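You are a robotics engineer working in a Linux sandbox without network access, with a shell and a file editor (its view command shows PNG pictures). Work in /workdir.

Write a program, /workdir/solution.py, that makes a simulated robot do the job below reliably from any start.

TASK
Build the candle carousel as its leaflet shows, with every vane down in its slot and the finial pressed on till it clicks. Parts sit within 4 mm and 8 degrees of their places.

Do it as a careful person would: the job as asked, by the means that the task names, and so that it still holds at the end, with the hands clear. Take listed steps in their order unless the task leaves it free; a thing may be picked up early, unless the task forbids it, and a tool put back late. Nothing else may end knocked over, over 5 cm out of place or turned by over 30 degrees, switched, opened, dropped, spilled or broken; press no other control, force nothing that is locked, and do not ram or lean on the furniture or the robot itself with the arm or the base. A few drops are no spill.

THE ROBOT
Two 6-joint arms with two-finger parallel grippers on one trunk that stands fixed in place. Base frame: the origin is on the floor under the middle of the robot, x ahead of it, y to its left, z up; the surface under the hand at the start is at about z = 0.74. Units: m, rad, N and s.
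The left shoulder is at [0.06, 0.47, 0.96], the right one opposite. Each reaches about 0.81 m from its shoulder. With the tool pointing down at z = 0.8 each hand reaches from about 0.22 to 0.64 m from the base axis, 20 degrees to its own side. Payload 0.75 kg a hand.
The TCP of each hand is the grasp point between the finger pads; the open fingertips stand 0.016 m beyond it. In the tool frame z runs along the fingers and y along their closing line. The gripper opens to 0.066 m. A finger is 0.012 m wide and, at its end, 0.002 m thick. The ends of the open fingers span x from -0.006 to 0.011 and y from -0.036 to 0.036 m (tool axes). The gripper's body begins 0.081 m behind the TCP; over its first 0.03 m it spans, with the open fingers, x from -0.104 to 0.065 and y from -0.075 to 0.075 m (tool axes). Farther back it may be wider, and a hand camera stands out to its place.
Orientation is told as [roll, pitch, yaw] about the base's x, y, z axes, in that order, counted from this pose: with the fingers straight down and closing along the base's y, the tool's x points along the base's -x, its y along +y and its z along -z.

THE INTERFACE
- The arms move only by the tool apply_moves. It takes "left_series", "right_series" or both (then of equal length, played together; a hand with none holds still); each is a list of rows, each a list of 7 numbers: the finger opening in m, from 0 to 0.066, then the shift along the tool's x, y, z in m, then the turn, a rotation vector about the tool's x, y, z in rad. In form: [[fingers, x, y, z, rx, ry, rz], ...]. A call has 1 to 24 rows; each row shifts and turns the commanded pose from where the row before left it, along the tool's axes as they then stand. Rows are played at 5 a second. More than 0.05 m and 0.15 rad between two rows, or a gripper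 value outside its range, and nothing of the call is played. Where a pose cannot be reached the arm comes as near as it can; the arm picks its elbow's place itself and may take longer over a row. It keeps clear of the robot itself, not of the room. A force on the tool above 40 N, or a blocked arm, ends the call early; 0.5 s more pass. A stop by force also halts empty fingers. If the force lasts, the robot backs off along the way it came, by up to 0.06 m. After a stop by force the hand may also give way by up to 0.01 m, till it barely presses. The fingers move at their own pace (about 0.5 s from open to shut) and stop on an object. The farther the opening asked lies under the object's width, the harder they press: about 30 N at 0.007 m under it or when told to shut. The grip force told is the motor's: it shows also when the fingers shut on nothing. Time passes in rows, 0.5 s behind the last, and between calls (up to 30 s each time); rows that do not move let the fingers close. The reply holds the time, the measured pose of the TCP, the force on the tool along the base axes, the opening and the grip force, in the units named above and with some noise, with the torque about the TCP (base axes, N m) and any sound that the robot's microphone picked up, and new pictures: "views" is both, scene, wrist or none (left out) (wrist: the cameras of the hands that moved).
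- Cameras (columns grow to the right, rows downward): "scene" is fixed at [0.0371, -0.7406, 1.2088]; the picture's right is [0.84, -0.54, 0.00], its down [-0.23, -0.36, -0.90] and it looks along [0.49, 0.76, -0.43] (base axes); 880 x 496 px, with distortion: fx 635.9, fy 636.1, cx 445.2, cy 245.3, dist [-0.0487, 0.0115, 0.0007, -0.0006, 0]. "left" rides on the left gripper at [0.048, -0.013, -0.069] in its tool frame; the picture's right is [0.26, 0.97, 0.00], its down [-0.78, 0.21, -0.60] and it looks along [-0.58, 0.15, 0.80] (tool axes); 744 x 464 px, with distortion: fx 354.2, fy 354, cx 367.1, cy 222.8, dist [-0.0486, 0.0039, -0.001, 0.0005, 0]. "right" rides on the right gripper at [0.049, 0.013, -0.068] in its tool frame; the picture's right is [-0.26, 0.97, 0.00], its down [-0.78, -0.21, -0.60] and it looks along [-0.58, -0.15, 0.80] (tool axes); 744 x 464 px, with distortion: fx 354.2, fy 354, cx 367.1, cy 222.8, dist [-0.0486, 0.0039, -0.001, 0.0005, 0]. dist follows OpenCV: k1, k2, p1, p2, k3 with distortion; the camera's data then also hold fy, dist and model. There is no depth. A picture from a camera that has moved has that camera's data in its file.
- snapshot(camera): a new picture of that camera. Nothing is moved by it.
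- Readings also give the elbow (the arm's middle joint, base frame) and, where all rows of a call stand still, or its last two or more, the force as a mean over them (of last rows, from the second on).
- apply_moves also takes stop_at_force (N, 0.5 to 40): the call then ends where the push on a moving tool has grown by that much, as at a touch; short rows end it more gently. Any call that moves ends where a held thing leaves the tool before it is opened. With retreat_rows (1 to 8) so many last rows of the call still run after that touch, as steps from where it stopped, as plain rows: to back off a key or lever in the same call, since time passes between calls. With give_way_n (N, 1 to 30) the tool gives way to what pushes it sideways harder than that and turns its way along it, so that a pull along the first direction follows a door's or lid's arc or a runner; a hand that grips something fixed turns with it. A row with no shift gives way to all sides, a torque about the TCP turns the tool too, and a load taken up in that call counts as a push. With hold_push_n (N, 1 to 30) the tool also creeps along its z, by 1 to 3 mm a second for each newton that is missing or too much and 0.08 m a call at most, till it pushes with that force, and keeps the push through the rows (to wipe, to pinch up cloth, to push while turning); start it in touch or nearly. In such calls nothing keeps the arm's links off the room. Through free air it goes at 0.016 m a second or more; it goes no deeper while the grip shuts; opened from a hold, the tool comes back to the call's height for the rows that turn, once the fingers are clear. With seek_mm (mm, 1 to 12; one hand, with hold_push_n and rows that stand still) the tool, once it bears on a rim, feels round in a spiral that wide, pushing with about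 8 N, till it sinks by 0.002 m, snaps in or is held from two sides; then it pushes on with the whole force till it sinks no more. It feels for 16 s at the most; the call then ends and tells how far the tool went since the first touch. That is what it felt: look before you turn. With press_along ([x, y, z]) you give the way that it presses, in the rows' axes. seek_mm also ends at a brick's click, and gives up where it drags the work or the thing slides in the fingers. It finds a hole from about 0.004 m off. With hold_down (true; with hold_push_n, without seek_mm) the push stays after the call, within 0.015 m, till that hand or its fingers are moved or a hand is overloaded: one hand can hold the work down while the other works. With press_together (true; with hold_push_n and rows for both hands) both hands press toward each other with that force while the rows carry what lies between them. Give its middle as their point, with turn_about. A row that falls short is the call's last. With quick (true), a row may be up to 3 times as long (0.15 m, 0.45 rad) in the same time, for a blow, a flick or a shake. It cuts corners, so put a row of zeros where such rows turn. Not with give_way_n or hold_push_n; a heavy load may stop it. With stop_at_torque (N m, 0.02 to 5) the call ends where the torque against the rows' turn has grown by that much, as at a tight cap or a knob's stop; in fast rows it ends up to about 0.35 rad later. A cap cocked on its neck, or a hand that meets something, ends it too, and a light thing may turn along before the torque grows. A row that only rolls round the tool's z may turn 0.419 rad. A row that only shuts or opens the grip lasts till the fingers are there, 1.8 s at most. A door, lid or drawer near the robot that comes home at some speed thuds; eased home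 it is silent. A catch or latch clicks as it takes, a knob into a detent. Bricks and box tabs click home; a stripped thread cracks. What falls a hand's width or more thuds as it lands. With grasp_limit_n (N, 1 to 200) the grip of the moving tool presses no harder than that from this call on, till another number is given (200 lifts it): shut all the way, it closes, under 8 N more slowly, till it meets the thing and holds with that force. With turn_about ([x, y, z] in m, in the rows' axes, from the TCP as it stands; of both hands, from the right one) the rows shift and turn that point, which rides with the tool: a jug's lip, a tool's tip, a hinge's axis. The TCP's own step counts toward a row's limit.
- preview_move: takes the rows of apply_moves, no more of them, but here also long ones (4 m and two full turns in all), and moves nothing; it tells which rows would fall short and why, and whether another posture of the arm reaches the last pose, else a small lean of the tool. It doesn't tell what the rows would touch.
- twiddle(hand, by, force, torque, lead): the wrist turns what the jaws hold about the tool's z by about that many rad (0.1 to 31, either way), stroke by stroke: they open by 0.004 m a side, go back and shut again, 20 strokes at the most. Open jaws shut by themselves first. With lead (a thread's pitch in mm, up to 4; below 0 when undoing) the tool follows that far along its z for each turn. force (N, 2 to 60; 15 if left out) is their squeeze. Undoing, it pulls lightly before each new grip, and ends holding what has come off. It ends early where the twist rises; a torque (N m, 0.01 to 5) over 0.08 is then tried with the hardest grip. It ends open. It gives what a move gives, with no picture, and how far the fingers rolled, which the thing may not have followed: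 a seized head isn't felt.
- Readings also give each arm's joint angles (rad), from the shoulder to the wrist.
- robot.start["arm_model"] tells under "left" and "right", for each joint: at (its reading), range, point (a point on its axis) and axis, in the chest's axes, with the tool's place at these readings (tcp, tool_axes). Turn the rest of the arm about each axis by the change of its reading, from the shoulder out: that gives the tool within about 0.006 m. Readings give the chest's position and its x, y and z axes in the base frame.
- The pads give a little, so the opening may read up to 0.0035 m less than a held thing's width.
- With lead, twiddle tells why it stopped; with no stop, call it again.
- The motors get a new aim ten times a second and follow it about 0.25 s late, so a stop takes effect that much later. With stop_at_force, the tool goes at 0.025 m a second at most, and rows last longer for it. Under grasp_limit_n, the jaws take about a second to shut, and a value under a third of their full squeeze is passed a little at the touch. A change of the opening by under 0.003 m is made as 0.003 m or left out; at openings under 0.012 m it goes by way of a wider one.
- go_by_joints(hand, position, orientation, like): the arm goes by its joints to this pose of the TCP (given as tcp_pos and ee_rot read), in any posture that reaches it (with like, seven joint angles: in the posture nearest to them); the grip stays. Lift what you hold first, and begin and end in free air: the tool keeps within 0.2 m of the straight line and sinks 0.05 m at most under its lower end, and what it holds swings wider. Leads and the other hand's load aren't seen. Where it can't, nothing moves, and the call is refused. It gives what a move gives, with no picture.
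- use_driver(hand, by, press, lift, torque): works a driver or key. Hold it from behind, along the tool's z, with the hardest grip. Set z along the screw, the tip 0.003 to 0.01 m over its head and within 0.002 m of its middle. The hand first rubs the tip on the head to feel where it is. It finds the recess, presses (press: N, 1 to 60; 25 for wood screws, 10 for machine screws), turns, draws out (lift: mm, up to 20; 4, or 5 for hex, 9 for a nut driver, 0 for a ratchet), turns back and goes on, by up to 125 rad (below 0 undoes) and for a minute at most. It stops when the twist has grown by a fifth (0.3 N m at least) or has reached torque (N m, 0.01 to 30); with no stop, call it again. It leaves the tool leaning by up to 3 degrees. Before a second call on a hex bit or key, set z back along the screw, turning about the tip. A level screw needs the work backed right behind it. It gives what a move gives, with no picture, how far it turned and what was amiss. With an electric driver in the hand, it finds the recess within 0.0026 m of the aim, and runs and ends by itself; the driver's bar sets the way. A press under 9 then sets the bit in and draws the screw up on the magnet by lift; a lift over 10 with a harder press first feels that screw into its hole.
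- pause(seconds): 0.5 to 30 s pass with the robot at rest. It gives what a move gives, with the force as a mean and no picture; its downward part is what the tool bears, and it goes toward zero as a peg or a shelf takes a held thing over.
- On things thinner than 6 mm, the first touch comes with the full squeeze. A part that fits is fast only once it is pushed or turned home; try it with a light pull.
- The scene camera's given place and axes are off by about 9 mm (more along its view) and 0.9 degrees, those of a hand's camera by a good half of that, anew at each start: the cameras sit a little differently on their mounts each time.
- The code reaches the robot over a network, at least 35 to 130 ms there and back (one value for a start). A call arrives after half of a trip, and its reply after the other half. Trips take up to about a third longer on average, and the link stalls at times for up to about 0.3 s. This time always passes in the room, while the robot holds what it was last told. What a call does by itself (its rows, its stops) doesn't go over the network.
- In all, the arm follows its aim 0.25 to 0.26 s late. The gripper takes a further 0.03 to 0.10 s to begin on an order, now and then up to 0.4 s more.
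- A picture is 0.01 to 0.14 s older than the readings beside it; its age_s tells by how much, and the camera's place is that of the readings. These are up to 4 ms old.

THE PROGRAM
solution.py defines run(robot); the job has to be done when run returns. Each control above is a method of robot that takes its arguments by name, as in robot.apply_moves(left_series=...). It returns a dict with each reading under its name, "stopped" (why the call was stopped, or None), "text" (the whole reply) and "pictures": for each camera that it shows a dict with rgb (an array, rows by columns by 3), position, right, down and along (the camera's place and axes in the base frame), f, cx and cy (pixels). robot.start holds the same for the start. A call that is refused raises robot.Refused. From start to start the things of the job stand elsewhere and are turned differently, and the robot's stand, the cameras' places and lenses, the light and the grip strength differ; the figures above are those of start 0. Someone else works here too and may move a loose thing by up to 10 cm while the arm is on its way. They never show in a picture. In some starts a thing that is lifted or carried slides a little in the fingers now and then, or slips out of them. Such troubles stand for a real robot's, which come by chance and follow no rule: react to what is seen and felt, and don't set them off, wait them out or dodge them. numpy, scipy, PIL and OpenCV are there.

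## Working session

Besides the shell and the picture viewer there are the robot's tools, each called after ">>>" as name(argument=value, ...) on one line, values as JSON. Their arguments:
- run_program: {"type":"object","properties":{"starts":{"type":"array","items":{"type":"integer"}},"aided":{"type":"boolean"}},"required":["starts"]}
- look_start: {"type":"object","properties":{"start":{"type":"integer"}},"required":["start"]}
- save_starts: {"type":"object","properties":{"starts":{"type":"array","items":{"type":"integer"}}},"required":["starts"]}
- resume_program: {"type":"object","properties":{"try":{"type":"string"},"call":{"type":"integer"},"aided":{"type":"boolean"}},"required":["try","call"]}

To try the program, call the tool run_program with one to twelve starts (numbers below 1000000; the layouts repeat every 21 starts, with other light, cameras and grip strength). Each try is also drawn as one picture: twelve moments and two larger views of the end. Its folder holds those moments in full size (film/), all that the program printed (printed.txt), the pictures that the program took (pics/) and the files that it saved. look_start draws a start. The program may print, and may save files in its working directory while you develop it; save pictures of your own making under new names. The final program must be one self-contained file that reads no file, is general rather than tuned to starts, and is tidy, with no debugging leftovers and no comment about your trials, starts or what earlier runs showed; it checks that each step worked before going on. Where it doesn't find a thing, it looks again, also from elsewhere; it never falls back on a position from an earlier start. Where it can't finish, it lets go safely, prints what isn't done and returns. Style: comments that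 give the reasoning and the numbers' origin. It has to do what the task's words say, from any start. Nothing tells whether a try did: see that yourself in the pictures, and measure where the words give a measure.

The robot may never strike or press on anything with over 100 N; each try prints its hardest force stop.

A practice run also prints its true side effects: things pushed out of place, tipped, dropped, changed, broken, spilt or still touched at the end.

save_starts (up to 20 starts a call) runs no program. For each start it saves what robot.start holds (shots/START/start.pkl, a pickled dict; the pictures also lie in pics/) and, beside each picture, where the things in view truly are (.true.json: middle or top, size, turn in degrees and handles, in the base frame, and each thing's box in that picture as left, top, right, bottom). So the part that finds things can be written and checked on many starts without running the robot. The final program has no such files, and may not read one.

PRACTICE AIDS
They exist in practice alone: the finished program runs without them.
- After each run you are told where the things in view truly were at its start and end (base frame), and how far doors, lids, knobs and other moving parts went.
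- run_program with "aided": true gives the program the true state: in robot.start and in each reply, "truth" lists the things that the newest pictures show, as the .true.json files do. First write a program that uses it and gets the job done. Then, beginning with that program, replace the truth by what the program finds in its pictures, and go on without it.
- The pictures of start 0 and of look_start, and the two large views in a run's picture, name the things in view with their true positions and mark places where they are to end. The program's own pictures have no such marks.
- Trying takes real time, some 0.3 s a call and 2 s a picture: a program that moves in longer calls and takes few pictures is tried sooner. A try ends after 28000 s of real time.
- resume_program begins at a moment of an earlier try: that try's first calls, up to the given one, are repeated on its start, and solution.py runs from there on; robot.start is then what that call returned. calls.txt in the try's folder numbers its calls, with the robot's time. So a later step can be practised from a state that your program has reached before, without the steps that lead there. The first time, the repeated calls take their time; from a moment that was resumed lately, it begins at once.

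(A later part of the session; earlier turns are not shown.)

>>> run_program(starts=[0,1,2,3,4,5,6,7,8,9], aided=true)

```text
start 0: the program ran to its end; ended at 404 s after 138 calls; force stops 0; side effects: none; picture: runs/022_start0/film.png
truly, at the start (base frame, m): carousel platter middle [0.608, -0.32, 0.83], turned -90.0 degrees; wooden tree middle [0.75, -0.226, 0.75], turned 83.0 degrees; wooden tree middle [0.708, -0.189, 0.768], turned 179.0 degrees; wooden tree middle [0.617, -0.223, 0.776], turned -132.0 degrees; turned post middle [0.428, -0.19, 0.818], turned -90.0 degrees; turned post middle [0.428, -0.25, 0.818], turned -90.0 degrees; cross beam middle [0.363, -0.074, 0.753], turned 114.0 degrees; small taper middle [0.353, -0.19, 0.784], turned -90.0 degrees; small taper middle [0.353, -0.24, 0.784], turned -90.0 degrees; small taper middle [0.353, -0.29, 0.784], turned -90.0 degrees; small taper middle [0.353, -0.34, 0.784], turned -90.0 degrees; rotor hub middle [0.499, -0.356, 0.763], turned -172.0 degrees; rotor vane middle [0.414, 0.285, 0.758], turned 176.0 degrees; rotor vane middle [0.367, 0.197, 0.758], turned 0.0 degrees; rotor vane middle [0.618, 0.255, 0.759], turned 101.0 degrees; rotor vane middle [0.482, 0.163, 0.761], turned 21.0 degrees
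truly, at the end (base frame, m): carousel platter middle [0.608, -0.32, 0.83], turned -90.0 degrees; wooden tree middle [0.75, -0.226, 0.75], turned 83.0 degrees; wooden tree middle [0.708, -0.189, 0.768], turned 179.0 degrees; wooden tree middle [0.617, -0.223, 0.776], turned -132.0 degrees; turned post middle [0.428, -0.19, 0.818], turned -90.0 degrees; turned post middle [0.428, -0.25, 0.818], turned -90.0 degrees; cross beam middle [0.363, -0.074, 0.753], turned 114.0 degrees; small taper middle [0.353, -0.19, 0.784], turned -90.0 degrees; small taper middle [0.353, -0.24, 0.784], turned -90.0 degrees; small taper middle [0.353, -0.29, 0.784], turned -90.0 degrees; small taper middle [0.353, -0.34, 0.784], turned -90.0 degrees; rotor hub middle [0.499, -0.356, 0.763], turned -172.0 degrees; rotor vane middle [0.414, 0.285, 0.758], turned 176.0 degrees; rotor vane middle [0.367, 0.197, 0.758], turned 0.0 degrees; rotor vane middle [0.618, 0.255, 0.759], turned 101.0 degrees; rotor vane middle [0.482, 0.163, 0.761], turned 21.0 degrees
138 404 FAILED Trouble("right hand out of reach, approached as far as the arm can: row 12 (row 12: the arm would meet the robot's body; short by 0.007 m and 0.017 rad)")
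138 404 cpu 41
138 404 mounted 0 troubles 0

start 1: the program ran to its end; ended at 3634 s after 1436 calls; force stops 0; side effects: cc hub is still touched; picture: runs/022_start1/film.png
truly, at the start (base frame, m): carousel platter middle [0.515, -0.108, 0.83], turned 92.0 degrees; wooden tree middle [0.621, 0.047, 0.755], turned 81.0 degrees; wooden tree middle [0.607, 0.183, 0.768], turned -175.0 degrees; wooden tree middle [0.43, -0.04, 0.776], turned -110.0 degrees; turned post middle [0.328, -0.04, 0.818], turned -90.0 degrees; turned post middle [0.328, -0.1, 0.818], turned -90.0 degrees; cross beam middle [0.254, 0.074, 0.753], turned -107.0 degrees; small taper middle [0.253, -0.04, 0.784], turned -90.0 degrees; small taper middle [0.253, -0.09, 0.784], turned -90.0 degrees; small taper middle [0.253, -0.14, 0.784], turned -90.0 degrees; small taper middle [0.253, -0.19, 0.784], turned -90.0 degrees; rotor hub middle [0.361, -0.247, 0.762], turned 46.0 degrees; rotor vane middle [0.239, 0.222, 0.758], turned 4.0 degrees; rotor vane middle [0.296, 0.427, 0.758], turned -101.0 degrees; rotor vane middle [0.294, 0.31, 0.767], turned 0.0 degrees; rotor vane middle [0.373, 0.453, 0.758], turned -104.0 degrees
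truly, at the end (base frame, m): carousel platter middle [0.425, 0.119, 0.849], turned 154.0 degrees; wooden tree middle [0.405, 0.149, 0.801], turned 40.0 degrees; wooden tree middle [0.461, 0.122, 0.801], turned 123.0 degrees; wooden tree middle [0.409, 0.087, 0.801], turned -156.0 degrees; turned post middle [0.427, 0.201, 0.834], turned -76.0 degrees; turned post middle [0.423, 0.037, 0.834], turned -106.0 degrees; cross beam middle [0.425, 0.118, 0.894], turned -91.0 degrees; small taper middle [0.367, 0.18, 0.802], turned -32.0 degrees; small taper middle [0.486, 0.177, 0.802], turned -107.0 degrees; small taper middle [0.483, 0.058, 0.802], turned 168.0 degrees; small taper middle [0.364, 0.061, 0.802], turned -47.0 degrees; rotor hub middle [0.442, 0.132, 0.948], turned -27.0 degrees; rotor vane middle [0.233, 0.22, 0.757], turned 1.0 degrees; rotor vane middle [0.294, 0.427, 0.758], turned -101.0 degrees; rotor vane middle [0.292, 0.309, 0.767], turned 0.0 degrees; rotor vane middle [0.371, 0.453, 0.758], turned -104.0 degrees
1436 3634 FAILED RuntimeError('enough')
1436 3634 cpu 258
1436 3634 mounted 11 troubles 9

start 2: the program ran to its end; ended at 5381 s after 1667 calls; force stops 0; side effects: cc vane0 is still touched; picture: runs/022_start2/film.png
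truly, at the start (base frame, m): carousel platter middle [0.619, -0.327, 0.83], turned 4.0 degrees; wooden tree middle [0.657, -0.151, 0.768], turned 3.0 degrees; wooden tree middle [0.596, -0.119, 0.776], turned 128.0 degrees; wooden tree middle [0.657, -0.069, 0.768], turned 26.0 degrees; turned post middle [0.378, -0.14, 0.818], turned -90.0 degrees; turned post middle [0.378, -0.2, 0.818], turned -90.0 degrees; cross beam middle [0.313, 0.03, 0.753], turned -90.0 degrees; small taper middle [0.303, -0.14, 0.784], turned -90.0 degrees; small taper middle [0.303, -0.19, 0.784], turned -90.0 degrees; small taper middle [0.303, -0.24, 0.784], turned -90.0 degrees; small taper middle [0.303, -0.29, 0.784], turned -90.0 degrees; rotor hub middle [0.456, -0.284, 0.763], turned -2.0 degrees; rotor vane middle [0.448, 0.345, 0.759], turned -155.0 degrees; rotor vane middle [0.324, 0.241, 0.759], turned -110.0 degrees; rotor vane middle [0.43, 0.23, 0.761], turned 1.0 degrees; rotor vane middle [0.586, 0.339, 0.758], turned -153.0 degrees
truly, at the end (base frame, m): carousel platter middle [0.484, 0.033, 0.849], turned 33.0 degrees; wooden tree middle [0.467, 0.001, 0.801], turned 25.0 degrees; wooden tree middle [0.52, 0.035, 0.801], turned 140.0 degrees; wooden tree middle [0.464, 0.064, 0.801], turned 6.0 degrees; turned post middle [0.484, -0.049, 0.834], turned 109.0 degrees; turned post middle [0.484, 0.115, 0.834], turned 6.0 degrees; cross beam middle [0.483, 0.033, 0.894], turned -90.0 degrees; small taper middle [0.424, 0.092, 0.802], turned -32.0 degrees; small taper middle [0.543, 0.092, 0.802], turned -113.0 degrees; small taper middle [0.424, -0.026, 0.802], turned -124.0 degrees; small taper middle [0.543, -0.026, 0.802], turned 148.0 degrees; rotor hub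 middle [0.483, 0.033, 0.929], turned -170.0 degrees; rotor vane middle [0.528, -0.012, 0.96], turned -33.0 degrees; rotor vane middle [0.323, 0.241, 0.758], turned -110.0 degrees; rotor vane middle [0.425, 0.023, 0.936], turned -170.0 degrees; rotor vane middle [0.586, 0.339, 0.758], turned -153.0 degrees
1667 5381 FAILED RuntimeError('enough')
1667 5381 cpu 162
1667 5381 mounted 13 troubles 9

start 3: the program ran to its end; ended at 2122 s after 952 calls; force stops 0; side effects: cc vane3 on the floor; picture: runs/022_start3/film.png
truly, at the start (base frame, m): carousel platter middle [0.534, -0.314, 0.83], turned 93.0 degrees; wooden tree middle [0.65, -0.028, 0.768], turned -56.0 degrees; wooden tree middle [0.631, -0.185, 0.776], turned 155.0 degrees; wooden tree middle [0.503, -0.125, 0.776], turned -54.0 degrees; turned post middle [0.378, -0.14, 0.818], turned -90.0 degrees; turned post middle [0.378, -0.2, 0.818], turned -90.0 degrees; cross beam middle [0.276, -0.021, 0.753], turned 76.0 degrees; small taper middle [0.303, -0.14, 0.784], turned -90.0 degrees; small taper middle [0.303, -0.19, 0.784], turned -90.0 degrees; small taper middle [0.303, -0.24, 0.784], turned -90.0 degrees; small taper middle [0.303, -0.29, 0.784], turned -90.0 degrees; rotor hub middle [0.422, -0.321, 0.763], turned 170.0 degrees; rotor vane middle [0.275, 0.213, 0.759], turned -94.0 degrees; rotor vane middle [0.412, 0.218, 0.758], turned -77.0 degrees; rotor vane middle [0.383, 0.36, 0.758], turned 31.0 degrees; rotor vane middle [0.523, 0.365, 0.758], turned -37.0 degrees
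truly, at the end (base frame, m): carousel platter middle [0.488, 0.03, 0.849], turned 151.0 degrees; wooden tree middle [0.47, -0.001, 0.801], turned 4.0 degrees; wooden tree middle [0.524, 0.03, 0.801], turned 169.0 degrees; wooden tree middle [0.469, 0.061, 0.801], turned -148.0 degrees; turned post middle [0.488, -0.052, 0.834], turned -24.0 degrees; turned post middle [0.488, 0.112, 0.834], turned 4.0 degrees; cross beam middle [0.487, 0.03, 0.894], turned 90.0 degrees; small taper middle [0.547, 0.09, 0.802], turned -77.0 degrees; small taper middle [0.429, 0.089, 0.802], turned -31.0 degrees; small taper middle [0.429, -0.029, 0.802], turned -132.0 degrees; small taper middle [0.547, -0.029, 0.802], turned 149.0 degrees; rotor hub middle [0.488, 0.03, 0.929], turned -88.0 degrees; rotor vane middle [0.54, 0.002, 0.936], turned -28.0 degrees; rotor vane middle [0.538, 0.061, 0.938], turned 32.0 degrees; rotor vane middle [0.436, 0.057, 0.941], turned 152.0 degrees; rotor vane middle [0.264, -0.008, 0.012], turned -178.0 degrees
952 2122 FAILED RuntimeError('enough')
952 2122 cpu 141
952 2122 mounted 16 troubles 9

start 4: the program ran to its end; ended at 3083 s after 1262 calls; force stops 0; side effects: cc finial is still touched; picture: runs/022_start4/film.png
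truly, at the start (base frame, m): carousel platter middle [0.55, -0.332, 0.83], turned -10.0 degrees; wooden tree middle [0.506, -0.127, 0.776], turned -149.0 degrees; wooden tree middle [0.626, -0.082, 0.776], turned -16.0 degrees; wooden tree middle [0.555, -0.161, 0.776], turned -73.0 degrees; turned post middle [0.378, -0.14, 0.818], turned -90.0 degrees; turned post middle [0.378, -0.2, 0.818], turned -90.0 degrees; cross beam middle [0.27, -0.064, 0.753], turned -92.0 degrees; small taper middle [0.303, -0.14, 0.784], turned -90.0 degrees; small taper middle [0.303, -0.19, 0.784], turned -90.0 degrees; small taper middle [0.303, -0.24, 0.784], turned -90.0 degrees; small taper middle [0.303, -0.29, 0.784], turned -90.0 degrees; rotor hub middle [0.422, -0.328, 0.763], turned 95.0 degrees; rotor vane middle [0.398, 0.317, 0.758], turned -95.0 degrees; rotor vane middle [0.619, 0.357, 0.75], turned -52.0 degrees; rotor vane middle [0.429, 0.212, 0.761], turned 2.0 degrees; rotor vane middle [0.479, 0.367, 0.757], turned 147.0 degrees
truly, at the end (base frame, m): carousel platter middle [0.488, 0.029, 0.849], turned 27.0 degrees; turned post middle [0.488, -0.053, 0.834], turned -56.0 degrees; small taper middle [0.547, -0.031, 0.802], turned 150.0 degrees; rotor vane middle [0.545, 0.036, 0.942], turned 6.0 degrees; rotor vane middle [0.525, -0.016, 0.939], turned -50.0 degrees; rotor vane middle [0.43, 0.018, 0.936], turned -170.0 degrees; rotor vane middle [0.45, 0.073, 0.939], turned 130.0 degrees; carousel finial middle [0.335, -0.148, 0.846], turned 127.0 degrees; carousel kit board middle [0.448, 0.03, 0.752], turned -90.0 degrees; carousel base middle [0.488, 0.029, 0.769], turned -90.0 degrees; egg cup middle [0.553, -0.44, 0.762], turned -90.0 degrees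; boiled egg middle [0.553, -0.521, 0.771], turned -90.0 degrees; egg rest middle [0.553, -0.52, 0.747], turned -90.0 degrees; small salt shaker middle [0.628, -0.48, 0.766], turned -90.0 degrees
1262 3083 FAILED RuntimeError('enough')
1262 3083 cpu 143
1262 3083 mounted 18 troubles 9

start 5: the program ran to its end; ended at 299 s after 106 calls; force stops 0; side effects: none; picture: runs/022_start5/film.png
truly, at the start (base frame, m): carousel platter middle [0.553, -0.254, 0.83], turned -30.0 degrees; wooden tree middle [0.515, -0.066, 0.776], turned -156.0 degrees; wooden tree middle [0.48, -0.128, 0.776], turned 83.0 degrees; wooden tree middle [0.615, 0.177, 0.757], turned 40.0 degrees; turned post middle [0.328, -0.09, 0.818], turned -90.0 degrees; turned post middle [0.328, -0.15, 0.818], turned -90.0 degrees; cross beam middle [0.284, 0.11, 0.753], turned 87.0 degrees; small taper middle [0.253, -0.09, 0.784], turned -90.0 degrees; small taper middle [0.253, -0.14, 0.784], turned -90.0 degrees; small taper middle [0.253, -0.19, 0.784], turned -90.0 degrees; small taper middle [0.253, -0.24, 0.784], turned -90.0 degrees; rotor hub middle [0.375, -0.284, 0.763], turned -120.0 degrees; rotor vane middle [0.358, 0.329, 0.758], turned 84.0 degrees; rotor vane middle [0.243, 0.348, 0.761], turned -68.0 degrees; rotor vane middle [0.278, 0.244, 0.759], turned 176.0 degrees; rotor vane middle [0.476, 0.383, 0.758], turned -139.0 degrees
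truly, at the end (base frame, m): carousel platter middle [0.553, -0.254, 0.83], turned -30.0 degrees; wooden tree middle [0.515, -0.066, 0.776], turned -156.0 degrees; wooden tree middle [0.48, -0.128, 0.776], turned 83.0 degrees; wooden tree middle [0.615, 0.177, 0.757], turned 40.0 degrees; turned post middle [0.328, -0.09, 0.818], turned -90.0 degrees; turned post middle [0.328, -0.15, 0.818], turned -90.0 degrees; cross beam middle [0.284, 0.11, 0.753], turned 87.0 degrees; small taper middle [0.253, -0.09, 0.784], turned -90.0 degrees; small taper middle [0.253, -0.14, 0.784], turned -90.0 degrees; small taper middle [0.253, -0.19, 0.784], turned -90.0 degrees; small taper middle [0.253, -0.24, 0.784], turned -90.0 degrees; rotor hub middle [0.375, -0.284, 0.763], turned -120.0 degrees; rotor vane middle [0.358, 0.329, 0.758], turned 84.0 degrees; rotor vane middle [0.243, 0.348, 0.761], turned -68.0 degrees; rotor vane middle [0.278, 0.244, 0.759], turned 176.0 degrees; rotor vane middle [0.476, 0.383, 0.758], turned -139.0 degrees
106 299 FAILED Trouble("left hand out of reach, approached as far as the arm can: row 8 (row 8: the arm would meet the robot's body; short by 0.026 m and 0.087 rad)")
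106 299 cpu 43
106 299 mounted 0 troubles 0

start 6: the program ran to its end; ended at 2465 s after 1140 calls; force stops 0; side effects: none; picture: runs/022_start6/film.png
truly, at the start (base frame, m): carousel platter middle [0.562, -0.203, 0.83], turned -66.0 degrees; wooden tree middle [0.296, 0.066, 0.776], turned -160.0 degrees; wooden tree middle [0.6, 0.044, 0.768], turned -98.0 degrees; wooden tree middle [0.614, -0.005, 0.768], turned -84.0 degrees; turned post middle [0.328, -0.09, 0.818], turned -90.0 degrees; turned post middle [0.328, -0.15, 0.818], turned -90.0 degrees; cross beam middle [0.232, 0.087, 0.753], turned 83.0 degrees; small taper middle [0.253, -0.09, 0.784], turned -90.0 degrees; small taper middle [0.253, -0.14, 0.784], turned -90.0 degrees; small taper middle [0.253, -0.19, 0.784], turned -90.0 degrees; small taper middle [0.253, -0.24, 0.784], turned -90.0 degrees; rotor hub middle [0.42, -0.274, 0.763], turned 30.0 degrees; rotor vane middle [0.278, 0.404, 0.761], turned -170.0 degrees; rotor vane middle [0.294, 0.33, 0.767], turned 0.0 degrees; rotor vane middle [0.33, 0.233, 0.758], turned -14.0 degrees; rotor vane middle [0.558, 0.345, 0.76], turned -140.0 degrees
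truly, at the end (base frame, m): carousel platter middle [0.438, 0.08, 0.849], turned -88.0 degrees; wooden tree middle [0.474, 0.081, 0.801], turned 47.0 degrees; wooden tree middle [0.419, 0.11, 0.801], turned -150.0 degrees; wooden tree middle [0.422, 0.048, 0.801], turned -95.0 degrees; turned post middle [0.438, 0.161, 0.834], turned -54.0 degrees; turned post middle [0.438, -0.003, 0.834], turned -56.0 degrees; cross beam middle [0.438, 0.079, 0.894], turned -90.0 degrees; small taper middle [0.498, 0.139, 0.802], turned -160.0 degrees; small taper middle [0.379, 0.139, 0.802], turned -53.0 degrees; small taper middle [0.379, 0.02, 0.802], turned -145.0 degrees; small taper middle [0.498, 0.02, 0.802], turned 155.0 degrees; rotor hub middle [0.438, 0.08, 0.929], turned 156.0 degrees; rotor vane middle [0.486, 0.114, 0.938], turned 36.0 degrees; rotor vane middle [0.433, 0.138, 0.938], turned 95.0 degrees; rotor vane middle [0.385, 0.104, 0.939], turned 156.0 degrees; rotor vane middle [0.444, 0.022, 0.939], turned -85.0 degrees
/workdir/dev/harness.py:70: RuntimeWarning: invalid value encountered in arccos
  log(' pick',part.kind.name,hand,part.T[:3,3]*1e3,'up',part.T[2,:3],'w %.1f cost %.1f tilt %.0f skew %.0f'%(grip.width[0]*1e3,grip.cost[0],np.arccos(-T[2,2])/DEG,norm(between(grip.G[0],grip.open_at[0])[3:])/DEG),'at',apply(grip.G[0],PADS)*1e3);return orig(s,part,hand,grip,T)
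The carousel is built.
1140 2464 cpu 215
1140 2464 mounted 19 troubles 3

start 7: the program ran to its end; ended at 112 s after 42 calls; force stops 0; side effects: none; picture: runs/022_start7/film.png
truly, at the start (base frame, m): carousel platter middle [0.569, -0.201, 0.83], turned 113.0 degrees; wooden tree middle [0.652, 0.049, 0.768], turned 62.0 degrees; wooden tree middle [0.35, -0.067, 0.776], turned 88.0 degrees; wooden tree middle [0.624, -0.097, 0.776], turned -163.0 degrees; turned post middle [0.378, -0.14, 0.818], turned -90.0 degrees; turned post middle [0.378, -0.2, 0.818], turned -90.0 degrees; cross beam middle [0.291, -0.001, 0.753], turned 89.0 degrees; small taper middle [0.303, -0.14, 0.784], turned -90.0 degrees; small taper middle [0.303, -0.19, 0.784], turned -90.0 degrees; small taper middle [0.303, -0.24, 0.784], turned -90.0 degrees; small taper middle [0.303, -0.29, 0.784], turned -90.0 degrees; rotor hub middle [0.628, -0.344, 0.762], turned 83.0 degrees; rotor vane middle [0.345, 0.337, 0.759], turned -141.0 degrees; rotor vane middle [0.344, 0.28, 0.767], turned 0.0 degrees; rotor vane middle [0.511, 0.281, 0.759], turned 171.0 degrees; rotor vane middle [0.494, 0.35, 0.767], turned 0.0 degrees
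truly, at the end (base frame, m): carousel platter middle [0.569, -0.201, 0.83], turned 113.0 degrees; wooden tree middle [0.652, 0.049, 0.768], turned 62.0 degrees; wooden tree middle [0.35, -0.067, 0.776], turned 88.0 degrees; wooden tree middle [0.624, -0.097, 0.776], turned -163.0 degrees; turned post middle [0.378, -0.14, 0.818], turned -90.0 degrees; turned post middle [0.378, -0.2, 0.818], turned -90.0 degrees; cross beam middle [0.291, -0.001, 0.753], turned 89.0 degrees; small taper middle [0.303, -0.14, 0.784], turned -90.0 degrees; small taper middle [0.303, -0.19, 0.784], turned -90.0 degrees; small taper middle [0.303, -0.24, 0.784], turned -90.0 degrees; small taper middle [0.303, -0.29, 0.784], turned -90.0 degrees; rotor hub middle [0.628, -0.344, 0.762], turned 83.0 degrees; rotor vane middle [0.345, 0.337, 0.759], turned -141.0 degrees; rotor vane middle [0.344, 0.28, 0.767], turned 0.0 degrees; rotor vane middle [0.511, 0.281, 0.759], turned 171.0 degrees; rotor vane middle [0.494, 0.35, 0.767], turned 0.0 degrees
/workdir/dev/sol.py:1150: RuntimeWarning: Mean of empty slice.
  middle = cloud[on].mean(0)
  ret = um.true_divide(
42 112 FAILED IndexError('index 2 is out of bounds for axis 0 with size 0')
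42 112 cpu 37
42 112 mounted 0 troubles 0

start 8: the program ran to its end; ended at 1232 s after 446 calls; force stops 0; side effects: none; picture: runs/022_start8/film.png
truly, at the start (base frame, m): carousel platter middle [0.566, -0.299, 0.83], turned 37.0 degrees; wooden tree middle [0.627, -0.093, 0.776], turned 116.0 degrees; wooden tree middle [0.259, -0.167, 0.776], turned 135.0 degrees; wooden tree middle [0.683, 0.074, 0.751], turned -86.0 degrees; turned post middle [0.378, -0.14, 0.818], turned -90.0 degrees; turned post middle [0.378, -0.2, 0.818], turned -90.0 degrees; cross beam middle [0.313, -0.011, 0.753], turned 68.0 degrees; small taper middle [0.303, -0.14, 0.784], turned -90.0 degrees; small taper middle [0.303, -0.19, 0.784], turned -90.0 degrees; small taper middle [0.303, -0.24, 0.784], turned -90.0 degrees; small taper middle [0.303, -0.29, 0.784], turned -90.0 degrees; rotor hub middle [0.383, -0.35, 0.761], turned 108.0 degrees; rotor vane middle [0.353, 0.353, 0.759], turned -147.0 degrees; rotor vane middle [0.384, 0.243, 0.758], turned 66.0 degrees; rotor vane middle [0.286, 0.193, 0.756], turned -169.0 degrees; rotor vane middle [0.485, 0.355, 0.758], turned -78.0 degrees
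truly, at the end (base frame, m): carousel platter middle [0.485, 0.031, 0.849], turned 8.0 degrees; wooden tree middle [0.519, 0.018, 0.801], turned 117.0 degrees; wooden tree middle [0.453, 0.045, 0.801], turned 158.0 degrees; wooden tree middle [0.707, 0.115, 0.75], turned 56.0 degrees; turned post middle [0.376, -0.14, 0.818], turned -90.0 degrees; turned post middle [0.377, -0.2, 0.818], turned -90.0 degrees; cross beam middle [0.311, -0.011, 0.753], turned 69.0 degrees; small taper middle [0.301, -0.14, 0.784], turned -90.0 degrees; small taper middle [0.302, -0.19, 0.784], turned -90.0 degrees; small taper middle [0.302, -0.24, 0.784], turned -90.0 degrees; small taper middle [0.302, -0.29, 0.784], turned -90.0 degrees; rotor hub middle [0.382, -0.35, 0.761], turned 108.0 degrees; rotor vane middle [0.349, 0.354, 0.759], turned -147.0 degrees; rotor vane middle [0.38, 0.244, 0.758], turned 66.0 degrees; rotor vane middle [0.282, 0.193, 0.756], turned -169.0 degrees; rotor vane middle [0.481, 0.355, 0.758], turned -77.0 degrees
446 1231 FAILED RuntimeError('enough')
446 1231 cpu 68
446 1231 mounted 3 troubles 9

start 9: the program ran to its end; ended at 3531 s after 1400 calls; force stops 0; side effects: none; picture: runs/022_start9/film.png
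truly, at the start (base frame, m): carousel platter middle [0.556, -0.296, 0.83], turned -130.0 degrees; wooden tree middle [0.63, -0.163, 0.776], turned -118.0 degrees; wooden tree middle [0.58, -0.159, 0.776], turned 82.0 degrees; wooden tree middle [0.622, -0.118, 0.776], turned -89.0 degrees; turned post middle [0.378, -0.14, 0.818], turned -90.0 degrees; turned post middle [0.378, -0.2, 0.818], turned -90.0 degrees; cross beam middle [0.337, 0.044, 0.753], turned -96.0 degrees; small taper middle [0.303, -0.14, 0.784], turned -90.0 degrees; small taper middle [0.303, -0.19, 0.784], turned -90.0 degrees; small taper middle [0.303, -0.24, 0.784], turned -90.0 degrees; small taper middle [0.303, -0.29, 0.784], turned -90.0 degrees; rotor hub middle [0.369, -0.274, 0.763], turned -62.0 degrees; rotor vane middle [0.286, 0.334, 0.761], turned -79.0 degrees; rotor vane middle [0.262, 0.203, 0.752], turned -79.0 degrees; rotor vane middle [0.39, 0.2, 0.758], turned 110.0 degrees; rotor vane middle [0.63, 0.2, 0.758], turned 74.0 degrees
truly, at the end (base frame, m): carousel platter middle [0.488, 0.03, 0.849], turned -93.0 degrees; wooden tree middle [0.469, 0.0, 0.801], turned -102.0 degrees; wooden tree middle [0.524, 0.028, 0.801], turned 76.0 degrees; wooden tree middle [0.472, 0.062, 0.801], turned -82.0 degrees; turned post middle [0.488, -0.052, 0.834], turned -30.0 degrees; turned post middle [0.488, 0.112, 0.834], turned 142.0 degrees; cross beam middle [0.488, 0.03, 0.894], turned -90.0 degrees; small taper middle [0.429, 0.089, 0.802], turned -47.0 degrees; small taper middle [0.548, 0.09, 0.802], turned -94.0 degrees; small taper middle [0.548, -0.029, 0.802], turned 172.0 degrees; small taper middle [0.429, -0.029, 0.802], turned -126.0 degrees; rotor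 hub middle [0.488, 0.03, 0.929], turned 33.0 degrees; rotor vane middle [0.541, 0.003, 0.937], turned -27.0 degrees; rotor vane middle [0.262, 0.203, 0.752], turned -79.0 degrees; rotor vane middle [0.486, 0.089, 0.937], turned 93.0 degrees; rotor vane middle [0.439, -0.001, 0.941], turned -147.0 degrees
1400 3531 FAILED RuntimeError('enough')
1400 3531 cpu 461
1400 3531 mounted 16 troubles 9
```

```bash
cd /workdir && cat > dev/summ.py <<'EOF'
import sys,glob,re
for d in sorted(glob.glob('/workdir/runs/%s*'%sys.argv[1]),key=lambda d:int(d.split('start')[1])):
    if len(sys.argv)>2 and d.split('start')[1] not in sys.argv[2:]: continue
    print('==',d.split('/')[-1]);run='';last=None
    for l in open(d+'/log.txt'):
        w=l.split()
        if len(w)<3: continue
        if w[2]=='mounted': run+=w[3][:2]+' '
        elif w[2]=='handover': run+='H'
        elif w[2] in('TROUBLE','NOT','FAILED','!','put') or w[2]=='detect' and int(w[0])>45:
            t=re.sub(r'\s+',' ',' '.join(w[2:])).replace('TROUBLE the','T').replace("'",'').replace('bring, ','')[:120]
            if t!=last or run: print(' ',run,w[0],t)
            run='';last=t
    print(' ',run)
EOF
python dev/summ.py 022
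```

```text
== 022_start0
   138 ! apply_moves None ["right hand out of reach, approached as far as the arm can: row 12 (row 12: the arm would meet the r
   138 FAILED Trouble("right hand out of reach, approached as far as the arm can: row 12 (row 12: the arm would meet the robots
  0 
== 022_start1
   188 detect 74 missing [finial]
  pl  249 T tree is not where it was [pick]
   264 detect 7 tree 0.72 [608. 183. 740.5] up 1.00 missing [finial]
   308 detect 23 missing [finial]
   450 detect 77 fini 0.86 [235.8 372.4 754.1] up 0.09 missing []
   456 T tree is not where it was [pick]
   476 detect 7 tree 0.85 [431.7 -39.9 748.5] up 1.00 missing []
  tr tr Htr po po be ta  836 NOT mounted taper [ 0.1 0.5 4.8 -0.1 -0.1 0. ] 0.96
   836 T taper does not sit in its place [run]
  ta ta ta H 1119 T platter is not to be seen clearly [run, enter, look]
   1374 T hub does not go on [run, enter]
   1381 T platter is not to be seen clearly [run, approach, look]
  HH 1436 T platter is not to be seen clearly [run, approach, look]
   1436 FAILED RuntimeError(enough)
  11 
== 022_start2
  pl tr tr tr po po be  368 T taper does not go on [run, enter]
  HHta ta ta ta hu va  1634 T vane does not go on [run, enter]
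  H 1637 ! apply_moves stopped in row 24 (left hand): the arm was blocked (hand on something outside); the commanded pose is now 
   1637 TROUBLE stopped in row 24 (left hand): the arm was blocked (hand on something outside); the commanded pose is now the me
  H 1658 Tre is no clear way for the right arm [run, approach, go]
   1667 T vane has slid in the fingers [run, approach]
   1667 FAILED RuntimeError(enough)
  13 
== 022_start3
   46 T platter is not where it was [pick]
   67 detect 9 plat 0.90 [ 559.8 -265.1 749.3] up 1.00 missing []
  pl tr tr tr po po  282 T beam is not where it was [pick]
   301 detect 7 beam 0.82 [276.7 -19.9 747.5] up 1.00 missing []
  be ta ta ta ta hu Hva va va  797 ! apply_moves None ["right hand out of reach, approached as far as the arm can: row 5 (row 5: the arm would meet the rob
   797 TROUBLE right hand out of reach, approached as far as the arm can: row 5 (row 5: the arm would meet the robots body; sho
   802 ! apply_moves None ["right hand out of reach, approached as far as the arm can: row 8 (row 8: the arm would meet the rob
   802 TROUBLE right hand out of reach, approached as far as the arm can: row 8 (row 8: the arm would meet the robots body; sho
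   808 ! apply_moves None ["right hand out of reach, approached as far as the arm can: row 7 (row 7: the arm would meet the rob
   808 TROUBLE right hand out of reach, approached as far as the arm can: row 7 (row 7: the arm would meet the robots body; sho
   815 T vane is not where it was [pick]
   834 detect 8 vane 0.86 [272.2 254.6 752.2] up 0.01 missing []
  H 863 T vane does not lie in the hand as expected [hand_over, track]
  H 909 NOT mounted vane [ 0.5 1. 0.9 3.8 2.7 -0.7] 0.47
   909 T vane does not sit in its place [run]
  va HH 952 ! apply_moves stopped in row 10 (right hand): the held thing left the tool; the commanded pose is now the measured one [
   952 TROUBLE stopped in row 10 (right hand): the held thing left the tool; the commanded pose is now the measured one [hand_o
   952 FAILED RuntimeError(enough)
  16 
== 022_start4
  pl tr tr tr po po be ta ta ta ta hu H 640 T fingers did not get the vane [hand_over, shut_on]
   647 T vane has slid in the fingers [run, approach]
  H 667 T vane does not lie in the hand as expected [hand_over, track]
  Hva va va HHva Hva  1070 ! apply_moves None [left hand out of reach, approached as far as the arm can: row 4 (row 4: joint 2 at its end (1 is at 
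   1070 TROUBLE left hand out of reach, approached as far as the arm can: row 4 (row 4: joint 2 at its end (1 is at the shoulder
   1074 T vane is not where it was [pick]
   1098 detect 10 vane 0.93 [504.6 169.3 749.9] up 0.01 missing []
  va H 1237 T finial does not lie in the hand as expected [run, press_home, look, track]
  H 1246 T finial does not lie in the hand as expected [hand_over, track]
  H 1254 T finial does not lie in the hand as expected [hand_over, track]
  H 1262 T finial does not lie in the hand as expected [hand_over, track]
   1262 FAILED RuntimeError(enough)
  18 
== 022_start5
   106 ! apply_moves None ["left hand out of reach, approached as far as the arm can: row 8 (row 8: the arm would meet the robo
   106 FAILED Trouble("left hand out of reach, approached as far as the arm can: row 8 (row 8: the arm would meet the robots bo
  0 
== 022_start6
  pl tr tr tr po po be ta ta ta ta hu va va va va Hva HH 1001 NOT mounted vane [ 1.4 0.3 1.3 0.6 -1.2 3. ] 0.41
   1001 T vane does not sit in its place [run]
  va  1018 T finial is not where it was [pick]
   1034 detect 7 fini 0.88 [500.5 419.6 753.4] up 0.11 missing []
  H 1044 Tre is no clear way for the left arm [hand_over, go]
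  H 1101 ! apply_moves None [heard: snap]
  fi 19 
== 022_start7
   42 FAILED IndexError(index 2 is out of bounds for axis 0 with size 0)
  0 
== 022_start8
  pl tr tr  283 T fingers did not get the tree [pick, shut_on]
   303 detect 8 tree 0.93 [660.5 83.6 754.6] up -0.12 missing []
   322 T fingers did not get the tree [pick, shut_on]
   339 detect 7 tree 0.96 [682.7 96.9 757.3] up -0.27 missing []
   360 T fingers did not get the tree [pick, shut_on]
   374 detect 6 tree 0.91 [712. 93.9 757.1] up -0.27 missing []
   385 TROUBLE no tree can be taken to its place [bring]
   446 FAILED RuntimeError(enough)
  3 
== 022_start9
   180 detect 73 missing [vane]
  pl tr tr tr po po be ta ta ta ta hu H 650 T fingers did not get the vane [hand_over, shut_on]
  H 706 NOT mounted vane [ 0.4 -0.4 1.1 -7.2 2.1 -0.2] 0.73
   706 T vane does not sit in its place [run]
  va  740 detect 13 missing [vane]
   784 detect 32 missing [vane]
   939 detect 94 missing [vane]
  va va  1090 ! apply_moves None ["right hand out of reach, approached as far as the arm can: row 12 (row 12: the arm would meet the r
   1090 TROUBLE right hand out of reach, approached as far as the arm can: row 12 (row 12: the arm would meet the robots body; s
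   1105 T fingers did not get the vane [pick, shut_on]
   1126 detect 9 missing [vane]
   1162 detect 24 vane 0.78 [407.2 348.3 749. ] up -0.00 missing [vane]
   1301 detect 80 missing [vane]
  HH 1355 T vane has slid in the fingers [run, approach]
  va  1381 ! apply_moves None ["left hand out of reach, approached as far as the arm can: row 5 (row 5: the arm would meet the robo
   1381 TROUBLE left hand out of reach, approached as far as the arm can: row 5 (row 5: the arm would meet the robots body; shor
   1387 ! apply_moves None ["left hand out of reach, approached as far as the arm can: row 11 (row 11: the arm would meet the ro
   1387 TROUBLE left hand out of reach, approached as far as the arm can: row 11 (row 11: the arm would meet the robots body; sh
   1394 ! apply_moves None ["left hand out of reach, approached as far as the arm can: row 2 (row 2: the arm would meet the robo
   1394 TROUBLE left hand out of reach, approached as far as the arm can: row 2 (row 2: the arm would meet the robots body; shor
   1400 ! apply_moves None ["right hand out of reach, approached as far as the arm can: row 12 (row 12: the arm would meet the r
   1400 TROUBLE right hand out of reach, approached as far as the arm can: row 12 (row 12: the arm would meet the robots body; s
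   1400 FAILED RuntimeError(enough)
  16 
```

View /workdir/runs/022_start6/film.png

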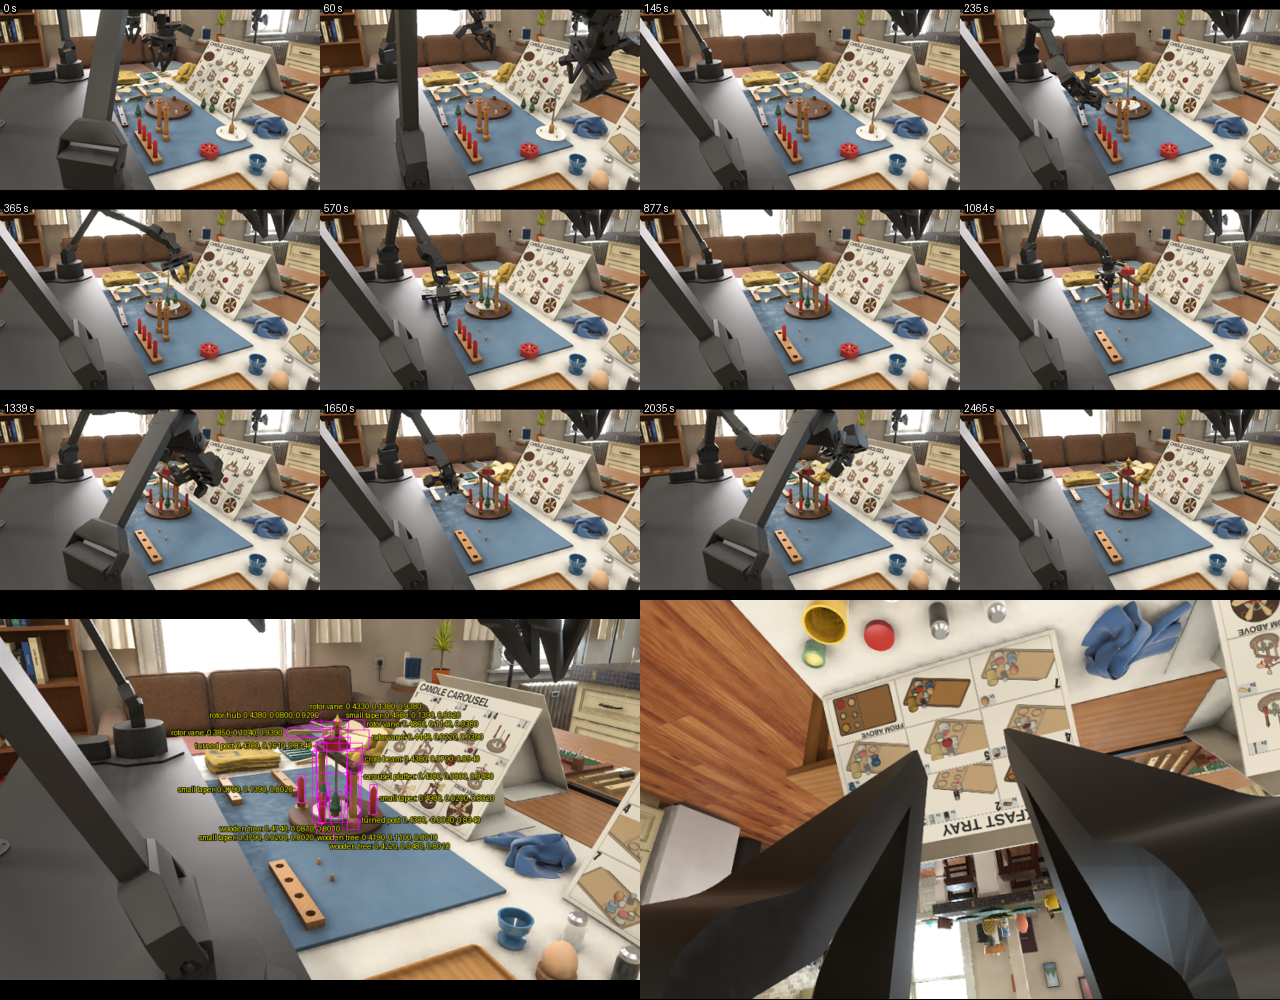

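```bash
cd /workdir && for s in 0 1 2 3 4 5 6 7 8 9; do d=runs/022_start$s; echo $s $(ls -l --time-style=+%H:%M $d/ck_* $d/d_0042.pkl $d/log.txt 2>/dev/null | awk '{print $6 "/" substr($7,length($7)-7,4)}' | sort | awk 'NR%9==1{printf "%s ",$0} END{print $0}') $(grep -c snapshot $d/calls.txt); done; grep -h "meet the robot" runs/022_start*/log.txt | grep '!' | cut -c1-400 | head -3; sed -n 60,188p src/10_geom.py | sed -n '/Arms\|SHOULDER/,$p'
```

```text
0 03:15/0042 03:22//log 53
1 03:15/0042 03:42/0517 03:51/0686 04:01/0888 05:01/1393 05:03/1431 452
2 03:15/0042 03:24/0180 03:42/0427 04:01/0694 05:29/1634 05:31//log 365
3 03:14/0042 03:23/0171 03:32/0316 03:50/0638 03:57/0791 04:04/0909 04:06/0948 304
4 03:15/0042 03:26/0202 03:37/0386 03:52/0640 04:02/0815 04:23/1098 04:36/1254 384
5 03:14/0042 03:20//log 42
6 03:14/0042 03:24/0184 03:34/0364 03:42/0513 03:57/0769 04:13/1059 04:18//log 377
7 03:15/0042 03:17//log 18
8 03:14/0042 03:39/0303 03:45/0433 03:46//log 132
9 03:15/0042 03:35/0342 03:45/0516 03:51/0650 04:16/1105 04:31/1387 04:31/1394 493
 138  404    ! apply_moves None ["right hand out of reach, approached as far as the arm can: row 12 (row 12: the arm would meet the robot's body; short by 0.007 m and 0.017 rad)"]
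 797 1763    ! apply_moves None ["right hand out of reach, approached as far as the arm can: row 5 (row 5: the arm would meet the robot's body; short by 0.006 m and 0.0 rad)"]
 802 1773    ! apply_moves None ["right hand out of reach, approached as far as the arm can: row 8 (row 8: the arm would meet the robot's body; short by 0.004 m and 0.0 rad)"]
SHOULDER = {'left': np.array([.06, .47, .96]), 'right': np.array([.06, -.47, .96])}
UPPER_ARM, FOREARM, WRIST_TO_TCP = np.array([.05955, 0, .3]), .3, .1997
JOINT_AXES = (2, 1, 1, 2, 1, 2)
JOINT_LOW = np.array([-3.054, -1.815, .035, -3.054, -1.833, -3.054])
JOINT_HIGH = np.array([3.054, 1.222, 3.107, 3.054, 2.199, 3.054])
POINTING_DOWN = np.diag([-1., 1, -1, 1])


def link_frames(hand, q):
    """The frame after each of the six joints, and last that of the tool."""
    q = np.asarray(q)
    T, frames = shift(SHOULDER[hand]), []
    links = (None, UPPER_ARM, FOREARM * EZ, None, None, WRIST_TO_TCP * EZ)
    for j, link in enumerate(links):
        T = T @ turn(JOINT_AXES[j], q[..., j])
        frames.append(T)
        if link is not None:
            T = T @ shift(link)
    return frames + [T]


def forward(hand, q):
    return link_frames(hand, q)[-1]


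def inverse(hand, T):
    """Joint angles (elbow up, wrist not flipped) for tool poses; stretched where out of reach."""
    w = T[..., :3, 3] - WRIST_TO_TCP * T[..., :3, 2] - SHOULDER[hand]
    upper, kink = norm(UPPER_ARM), np.arctan2(UPPER_ARM[0], UPPER_ARM[2])
    bend = np.arccos(np.clip(((w ** 2).sum(-1) - upper ** 2 - FOREARM ** 2) / (2 * upper * FOREARM), -1, 1))
    waist, elbow = heading(w), bend + kink
    shoulder = (np.arctan2(norm(w[..., :2]), w[..., 2]) - kink
                - np.arctan2(FOREARM * np.sin(bend), upper + FOREARM * np.cos(bend)))
    M = np.swapaxes(turn(2, waist) @ turn(1, shoulder + elbow), -1, -2) @ T
    return np.stack([waist, shoulder, elbow, np.arctan2(M[..., 1, 2], M[..., 0, 2]),
                     np.arccos(np.clip(M[..., 2, 2], -1, 1)),
                     np.arctan2(M[..., 2, 1], -M[..., 2, 0])], -1)


def jacobian(hand, q, point=None):
    """Shift of a point on the tool (default: the TCP) and turn, in base axes, for each joint."""
    frames = link_frames(hand, q)
    point = frames[-1][:3, 3] if point is None else point
    axes = np.array([F[:3, a] for F, a in zip(frames, JOINT_AXES)])
    origins = np.array([F[:3, 3] for F in frames[:6]])
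    return np.vstack([cross(axes, point - origins).T, axes.T])


def read_pose(reply, hand):
    R = Rotation.from_euler('xyz', reply[hand + '_ee_rot']).as_matrix()
    return pose(R @ POINTING_DOWN[:3, :3], reply[hand + '_tcp_pos'])


def tool_turn(azimuth, tilt, roll=0.):
    """Tool orientation: pointing down, then tilted up towards the azimuth and rolled."""
```

```bash
cd /workdir && cat src/57_around.py; sed -n '/^class Calibration/,$p' src/20_calib.py
```

```text
# ---------------------------------------------------------------------------------------------
# What stands around the kit
# ---------------------------------------------------------------------------------------------

def block(x, y, z, T=np.eye(4)):
    """A box that is only there to be kept clear of (metres)."""
    return Body(Shape(Solid(WHITE, box(x, y, z) / MM, 50)), T)


def find_mat(views, base):
    """The blue rectangle on which the base stands: the pose of its top's middle, and half its sides."""
    xs, ys = np.arange(-.5, .5, 4 * MM), np.arange(-.7, .7, 4 * MM)
    P = base.T[:3, 3] + np.c_[(*grid(xs, ys), np.zeros(len(xs) * len(ys)))]
    blue, seen = np.zeros(len(P)), np.zeros(len(P))
    for view in views:
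        uv = view.project(P)
        inside = view.contains(uv)
        colours = COLOUR_TABLE[colour_index(sample(view.smooth, uv[inside]))] / 255
        blue[inside] += colours[:, BLUE]
        seen[inside] += 1 - colours[:, BLACK]
    on_mat = (blue > .5 * seen + .3) | (norm(P - base.T[:3, 3]) < .13)
    patches = ndimage.label(ndimage.binary_opening(on_mat.reshape(len(xs), -1), np.ones((5, 5))))[0]
    P = P[patches.ravel() == patches[len(xs) // 2, len(ys) // 2]]
    # The base stands square on the mat.
    T = pose(turn(2, wrap(heading(base.T[:3, 0]), np.pi)), base.T[:3, 3])
    low, high = np.percentile(apply(inv(T), P), (1, 99), axis=0)
    return T @ shift((low + high) / 2), *(high - low)[:2] / 1.96


def find_boards(cloud, table):
    """Flat things that lean on the table (the leaflets), as slabs round their features."""
    cloud, found = cloud[(abs(cloud[:, 2] - table - .17) < .15) & (norm(cloud[:, :2]) < 1.15)], []
    while len(cloud) > 15:
        a = DICE.choice(cloud, 4000)
        b, c = cloud[cKDTree(cloud).query(a, min(len(cloud), 120))[1][np.arange(len(a)), DICE.integers(
            1, min(len(cloud), 120), (2, len(a)))]]
        normals = unit(cross(b - a, c - a))
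        near = (abs(cloud @ normals.T - (a * normals).sum(1)) < 2 * MM) & (abs(abs(normals[:, 2]) - .45) < .35)
        on = near[:, near.sum(0).argmax()]
        if on.sum() < 15:
            break
        for _ in range(4):
            on &= norm(cloud - np.median(cloud[on], 0)) < .3
            middle = cloud[on].mean(0)
            out = np.linalg.svd(cloud[on] - middle, full_matrices=False)[2][2]
            on = (abs((cloud - middle) @ out) < 2.5 * MM) & (norm(cloud - middle) < .3)
        out *= np.sign(out[2])
        side = unit(cross(EZ, out))
        T = pose(np.c_[side, cross(out, side), out], middle)
        P = apply(inv(T), cloud)
        low, high = np.percentile(P[on], (2, 98), axis=0)
        if out[2] < .8 and (high - low)[:2].min() > .05:
            # The print ends some 4 cm inside a board's edges.
            found.append(block((low[0] - .04, high[0] + .04), ((table - middle[2]) / T[2, 1], high[1] + .04), (-.01, 0), T))
        cloud = cloud[(abs(P[:, 2]) > .02) | (norm(P) > .3)]
    return found


def surroundings(mat, deep, wide, cloud):
    """What is known to be solid besides the kit, and where other things may lie unseen."""
    # The mat is 8 mm thick. The arms stand on a plate that ends 0.14 m ahead and 0.1 m above the table.
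    # Mat and table count as 1 mm lower than they are, since a fingertip may brush them.
    solid = [block((-deep, deep), (-wide, wide), (-.02, -1 * MM), mat), block((-1, 1), (-1, 1), (-.2, -9 * MM), mat),
             block((-.3, .14), (-.7, .7), (.5, .85))]
    solid += [block((-.1, .13), (y - .08, y + .08), (.8, 1.03)) for _, y, _ in SHOULDER.values()]
    # Cups, cloths and the like begin about 4 cm from the mat's sides and are up to 8 cm high.
    doubtful = [block((-deep, .6), (side * (wide + .04), side), (-.02, .075), mat) for side in (1, -1)]
    doubtful.append(block((deep + .09, .6), (-1, 1), (-.02, .075), mat))
    return solid + find_boards(cloud, mat[2, 3] - 8 * MM), doubtful
class Calibration:
    """What lies between the readings and the truth: joint offsets and the cameras' mounts.

    Both stay the same during a job, so they follow from how the fixed room moves through
    pictures taken in different postures (bundle adjustment)."""

    OFFSET_SPREAD = np.array([.03, .03, .03, .06, .03, .03])
    REST = np.array([.3 * MM] * 3 + [1e-3] * 3)   # what such a model leaves unexplained

    def __init__(self):
        self.offsets = {h: np.zeros(6) for h in HANDS}
        self.eyes = {h: NOMINAL_EYE[h].copy() for h in HANDS}
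        self.eye_spread = {h: np.array([4 * MM] * 3 + [.015] * 3) for h in HANDS}
        self.cloud = np.zeros((0, 3))

    def tool(self, hand, q):
        return forward(hand, q + self.offsets[hand])

    def adjust(self, views, tracks):
        """Fit offsets and mounts to the tracks; gives the number of good points in each view."""
        vi, pi, seen = tracks[:, 0].astype(int), tracks[:, 1].astype(int), tracks[:, 2:]
        n_views, n_points, f = len(views), pi.max() + 1, views[0].f[0]
        eyes = {h: self.eyes[h].copy() for h in HANDS}
        spread = np.concatenate([np.r_[self.OFFSET_SPREAD, self.eye_spread[h]] for h in HANDS]
                                + [self.REST] * n_views)
        x = np.zeros(len(spread))
        x[0:6], x[12:18] = self.offsets['left'], self.offsets['right']

        def cameras():
            T, M = np.zeros((n_views, 4, 4)), np.zeros((n_views, 6, len(x)))
            for i, view in enumerate(views):
                h, k, own = view.hand, 12 * HANDS.index(view.hand), slice(24 + 6 * i, 30 + 6 * i)
                q = view.stances[h].q + x[k:k + 6]
                T[i] = forward(h, q) @ eyes[h] @ twist(x[k + 6:k + 12] + x[own])
                M[i, :, k:k + 6] = jacobian(h, q, T[i, :3, 3])
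                M[i, :, k + 6:k + 12] = M[i, :, own] = np.kron(np.eye(2), T[i, :3, :3])
            return T, M.reshape(6 * n_views, -1)

        def summed(index, count, values):
            total = np.zeros((count,) + values.shape[1:])
            np.add.at(total, index, values)
            return total

        # First guess of each point: where its rays pass nearest, pulled weakly to 0.4 m away.
        T, M = cameras()
        rays = unit(np.einsum('nij,nj->ni', T[vi, :3, :3], np.c_[seen, np.ones(len(seen))]))
        across = np.eye(3) * 1.003 - rays[:, :, None] * rays[:, None]
        X = np.linalg.solve(summed(pi, n_points, across),
                            summed(pi, n_points, across @ (T[vi, :3, 3] + .4 * rays)[..., None]))[..., 0]
        for step in range(24):
            gate = max(.8, 30 * .75 ** step)
            arm = X[pi] - T[vi, :3, 3]
            C = np.einsum('nji,nj->ni', T[vi, :3, :3], arm)
            z = np.maximum(C[:, 2:], .03)
            miss = (C[:, :2] / z - seen) * f
            JX = np.concatenate([np.eye(2) / z[..., None], -(C[:, :2] / z ** 2)[..., None]], 2)
            JX = f * JX @ T[vi, :3, :3].transpose(0, 2, 1)
            JC = np.concatenate([-JX, cross(JX, arm[:, None])], 2)
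            w = ((C[:, 2] > .03) / (gate ** 2 + (miss ** 2).sum(1)) * 4)[:, None, None]
            JXw, JCw = w * JX.transpose(0, 2, 1), w * JC.transpose(0, 2, 1)
            V = np.linalg.inv(summed(pi, n_points, JXw @ JX) + 100 * np.eye(3))
            gX = summed(pi, n_points, JXw @ miss[..., None])
            B = np.zeros((n_points, n_views, 6, 3))
            B[pi, vi] = JCw @ JX
            B = B.reshape(n_points, -1, 3)
            BV = B @ V
            S = -np.tensordot(BV, B, ([0, 2], [0, 2]))
            for i, U in enumerate(summed(vi, n_views, JCw @ JC)):
                S[6 * i:6 * i + 6, 6 * i:6 * i + 6] += U
            g = summed(vi, n_views, JCw @ miss[..., None]).ravel() - (BV @ gX).sum(0)[:, 0]
            H = M.T @ S @ M + np.diag(spread ** -2)
            dx = -np.linalg.solve(H, M.T @ g + x / spread ** 2)
            X -= (V @ (gX + (M @ dx @ B)[..., None]))[..., 0]
            x += dx
            T, M = cameras()
        for k, h in zip((0, 12), HANDS):
            self.offsets[h], self.eyes[h] = x[k:k + 6], eyes[h] @ twist(x[k + 6:k + 12])
        for view, camera in zip(views, T):
            view.stances[view.hand].T = camera @ inv(self.eyes[view.hand])
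        good = norm(miss) < 1.5
        sure = (np.bincount(pi, good, n_points) >= 3) & (np.einsum('nii->n', V) < (4 * MM) ** 2)
        self.cloud, self.x, self.sd = X[sure], x, np.sqrt(np.diag(np.linalg.inv(H)))
        return np.bincount(vi, good, n_views)
```

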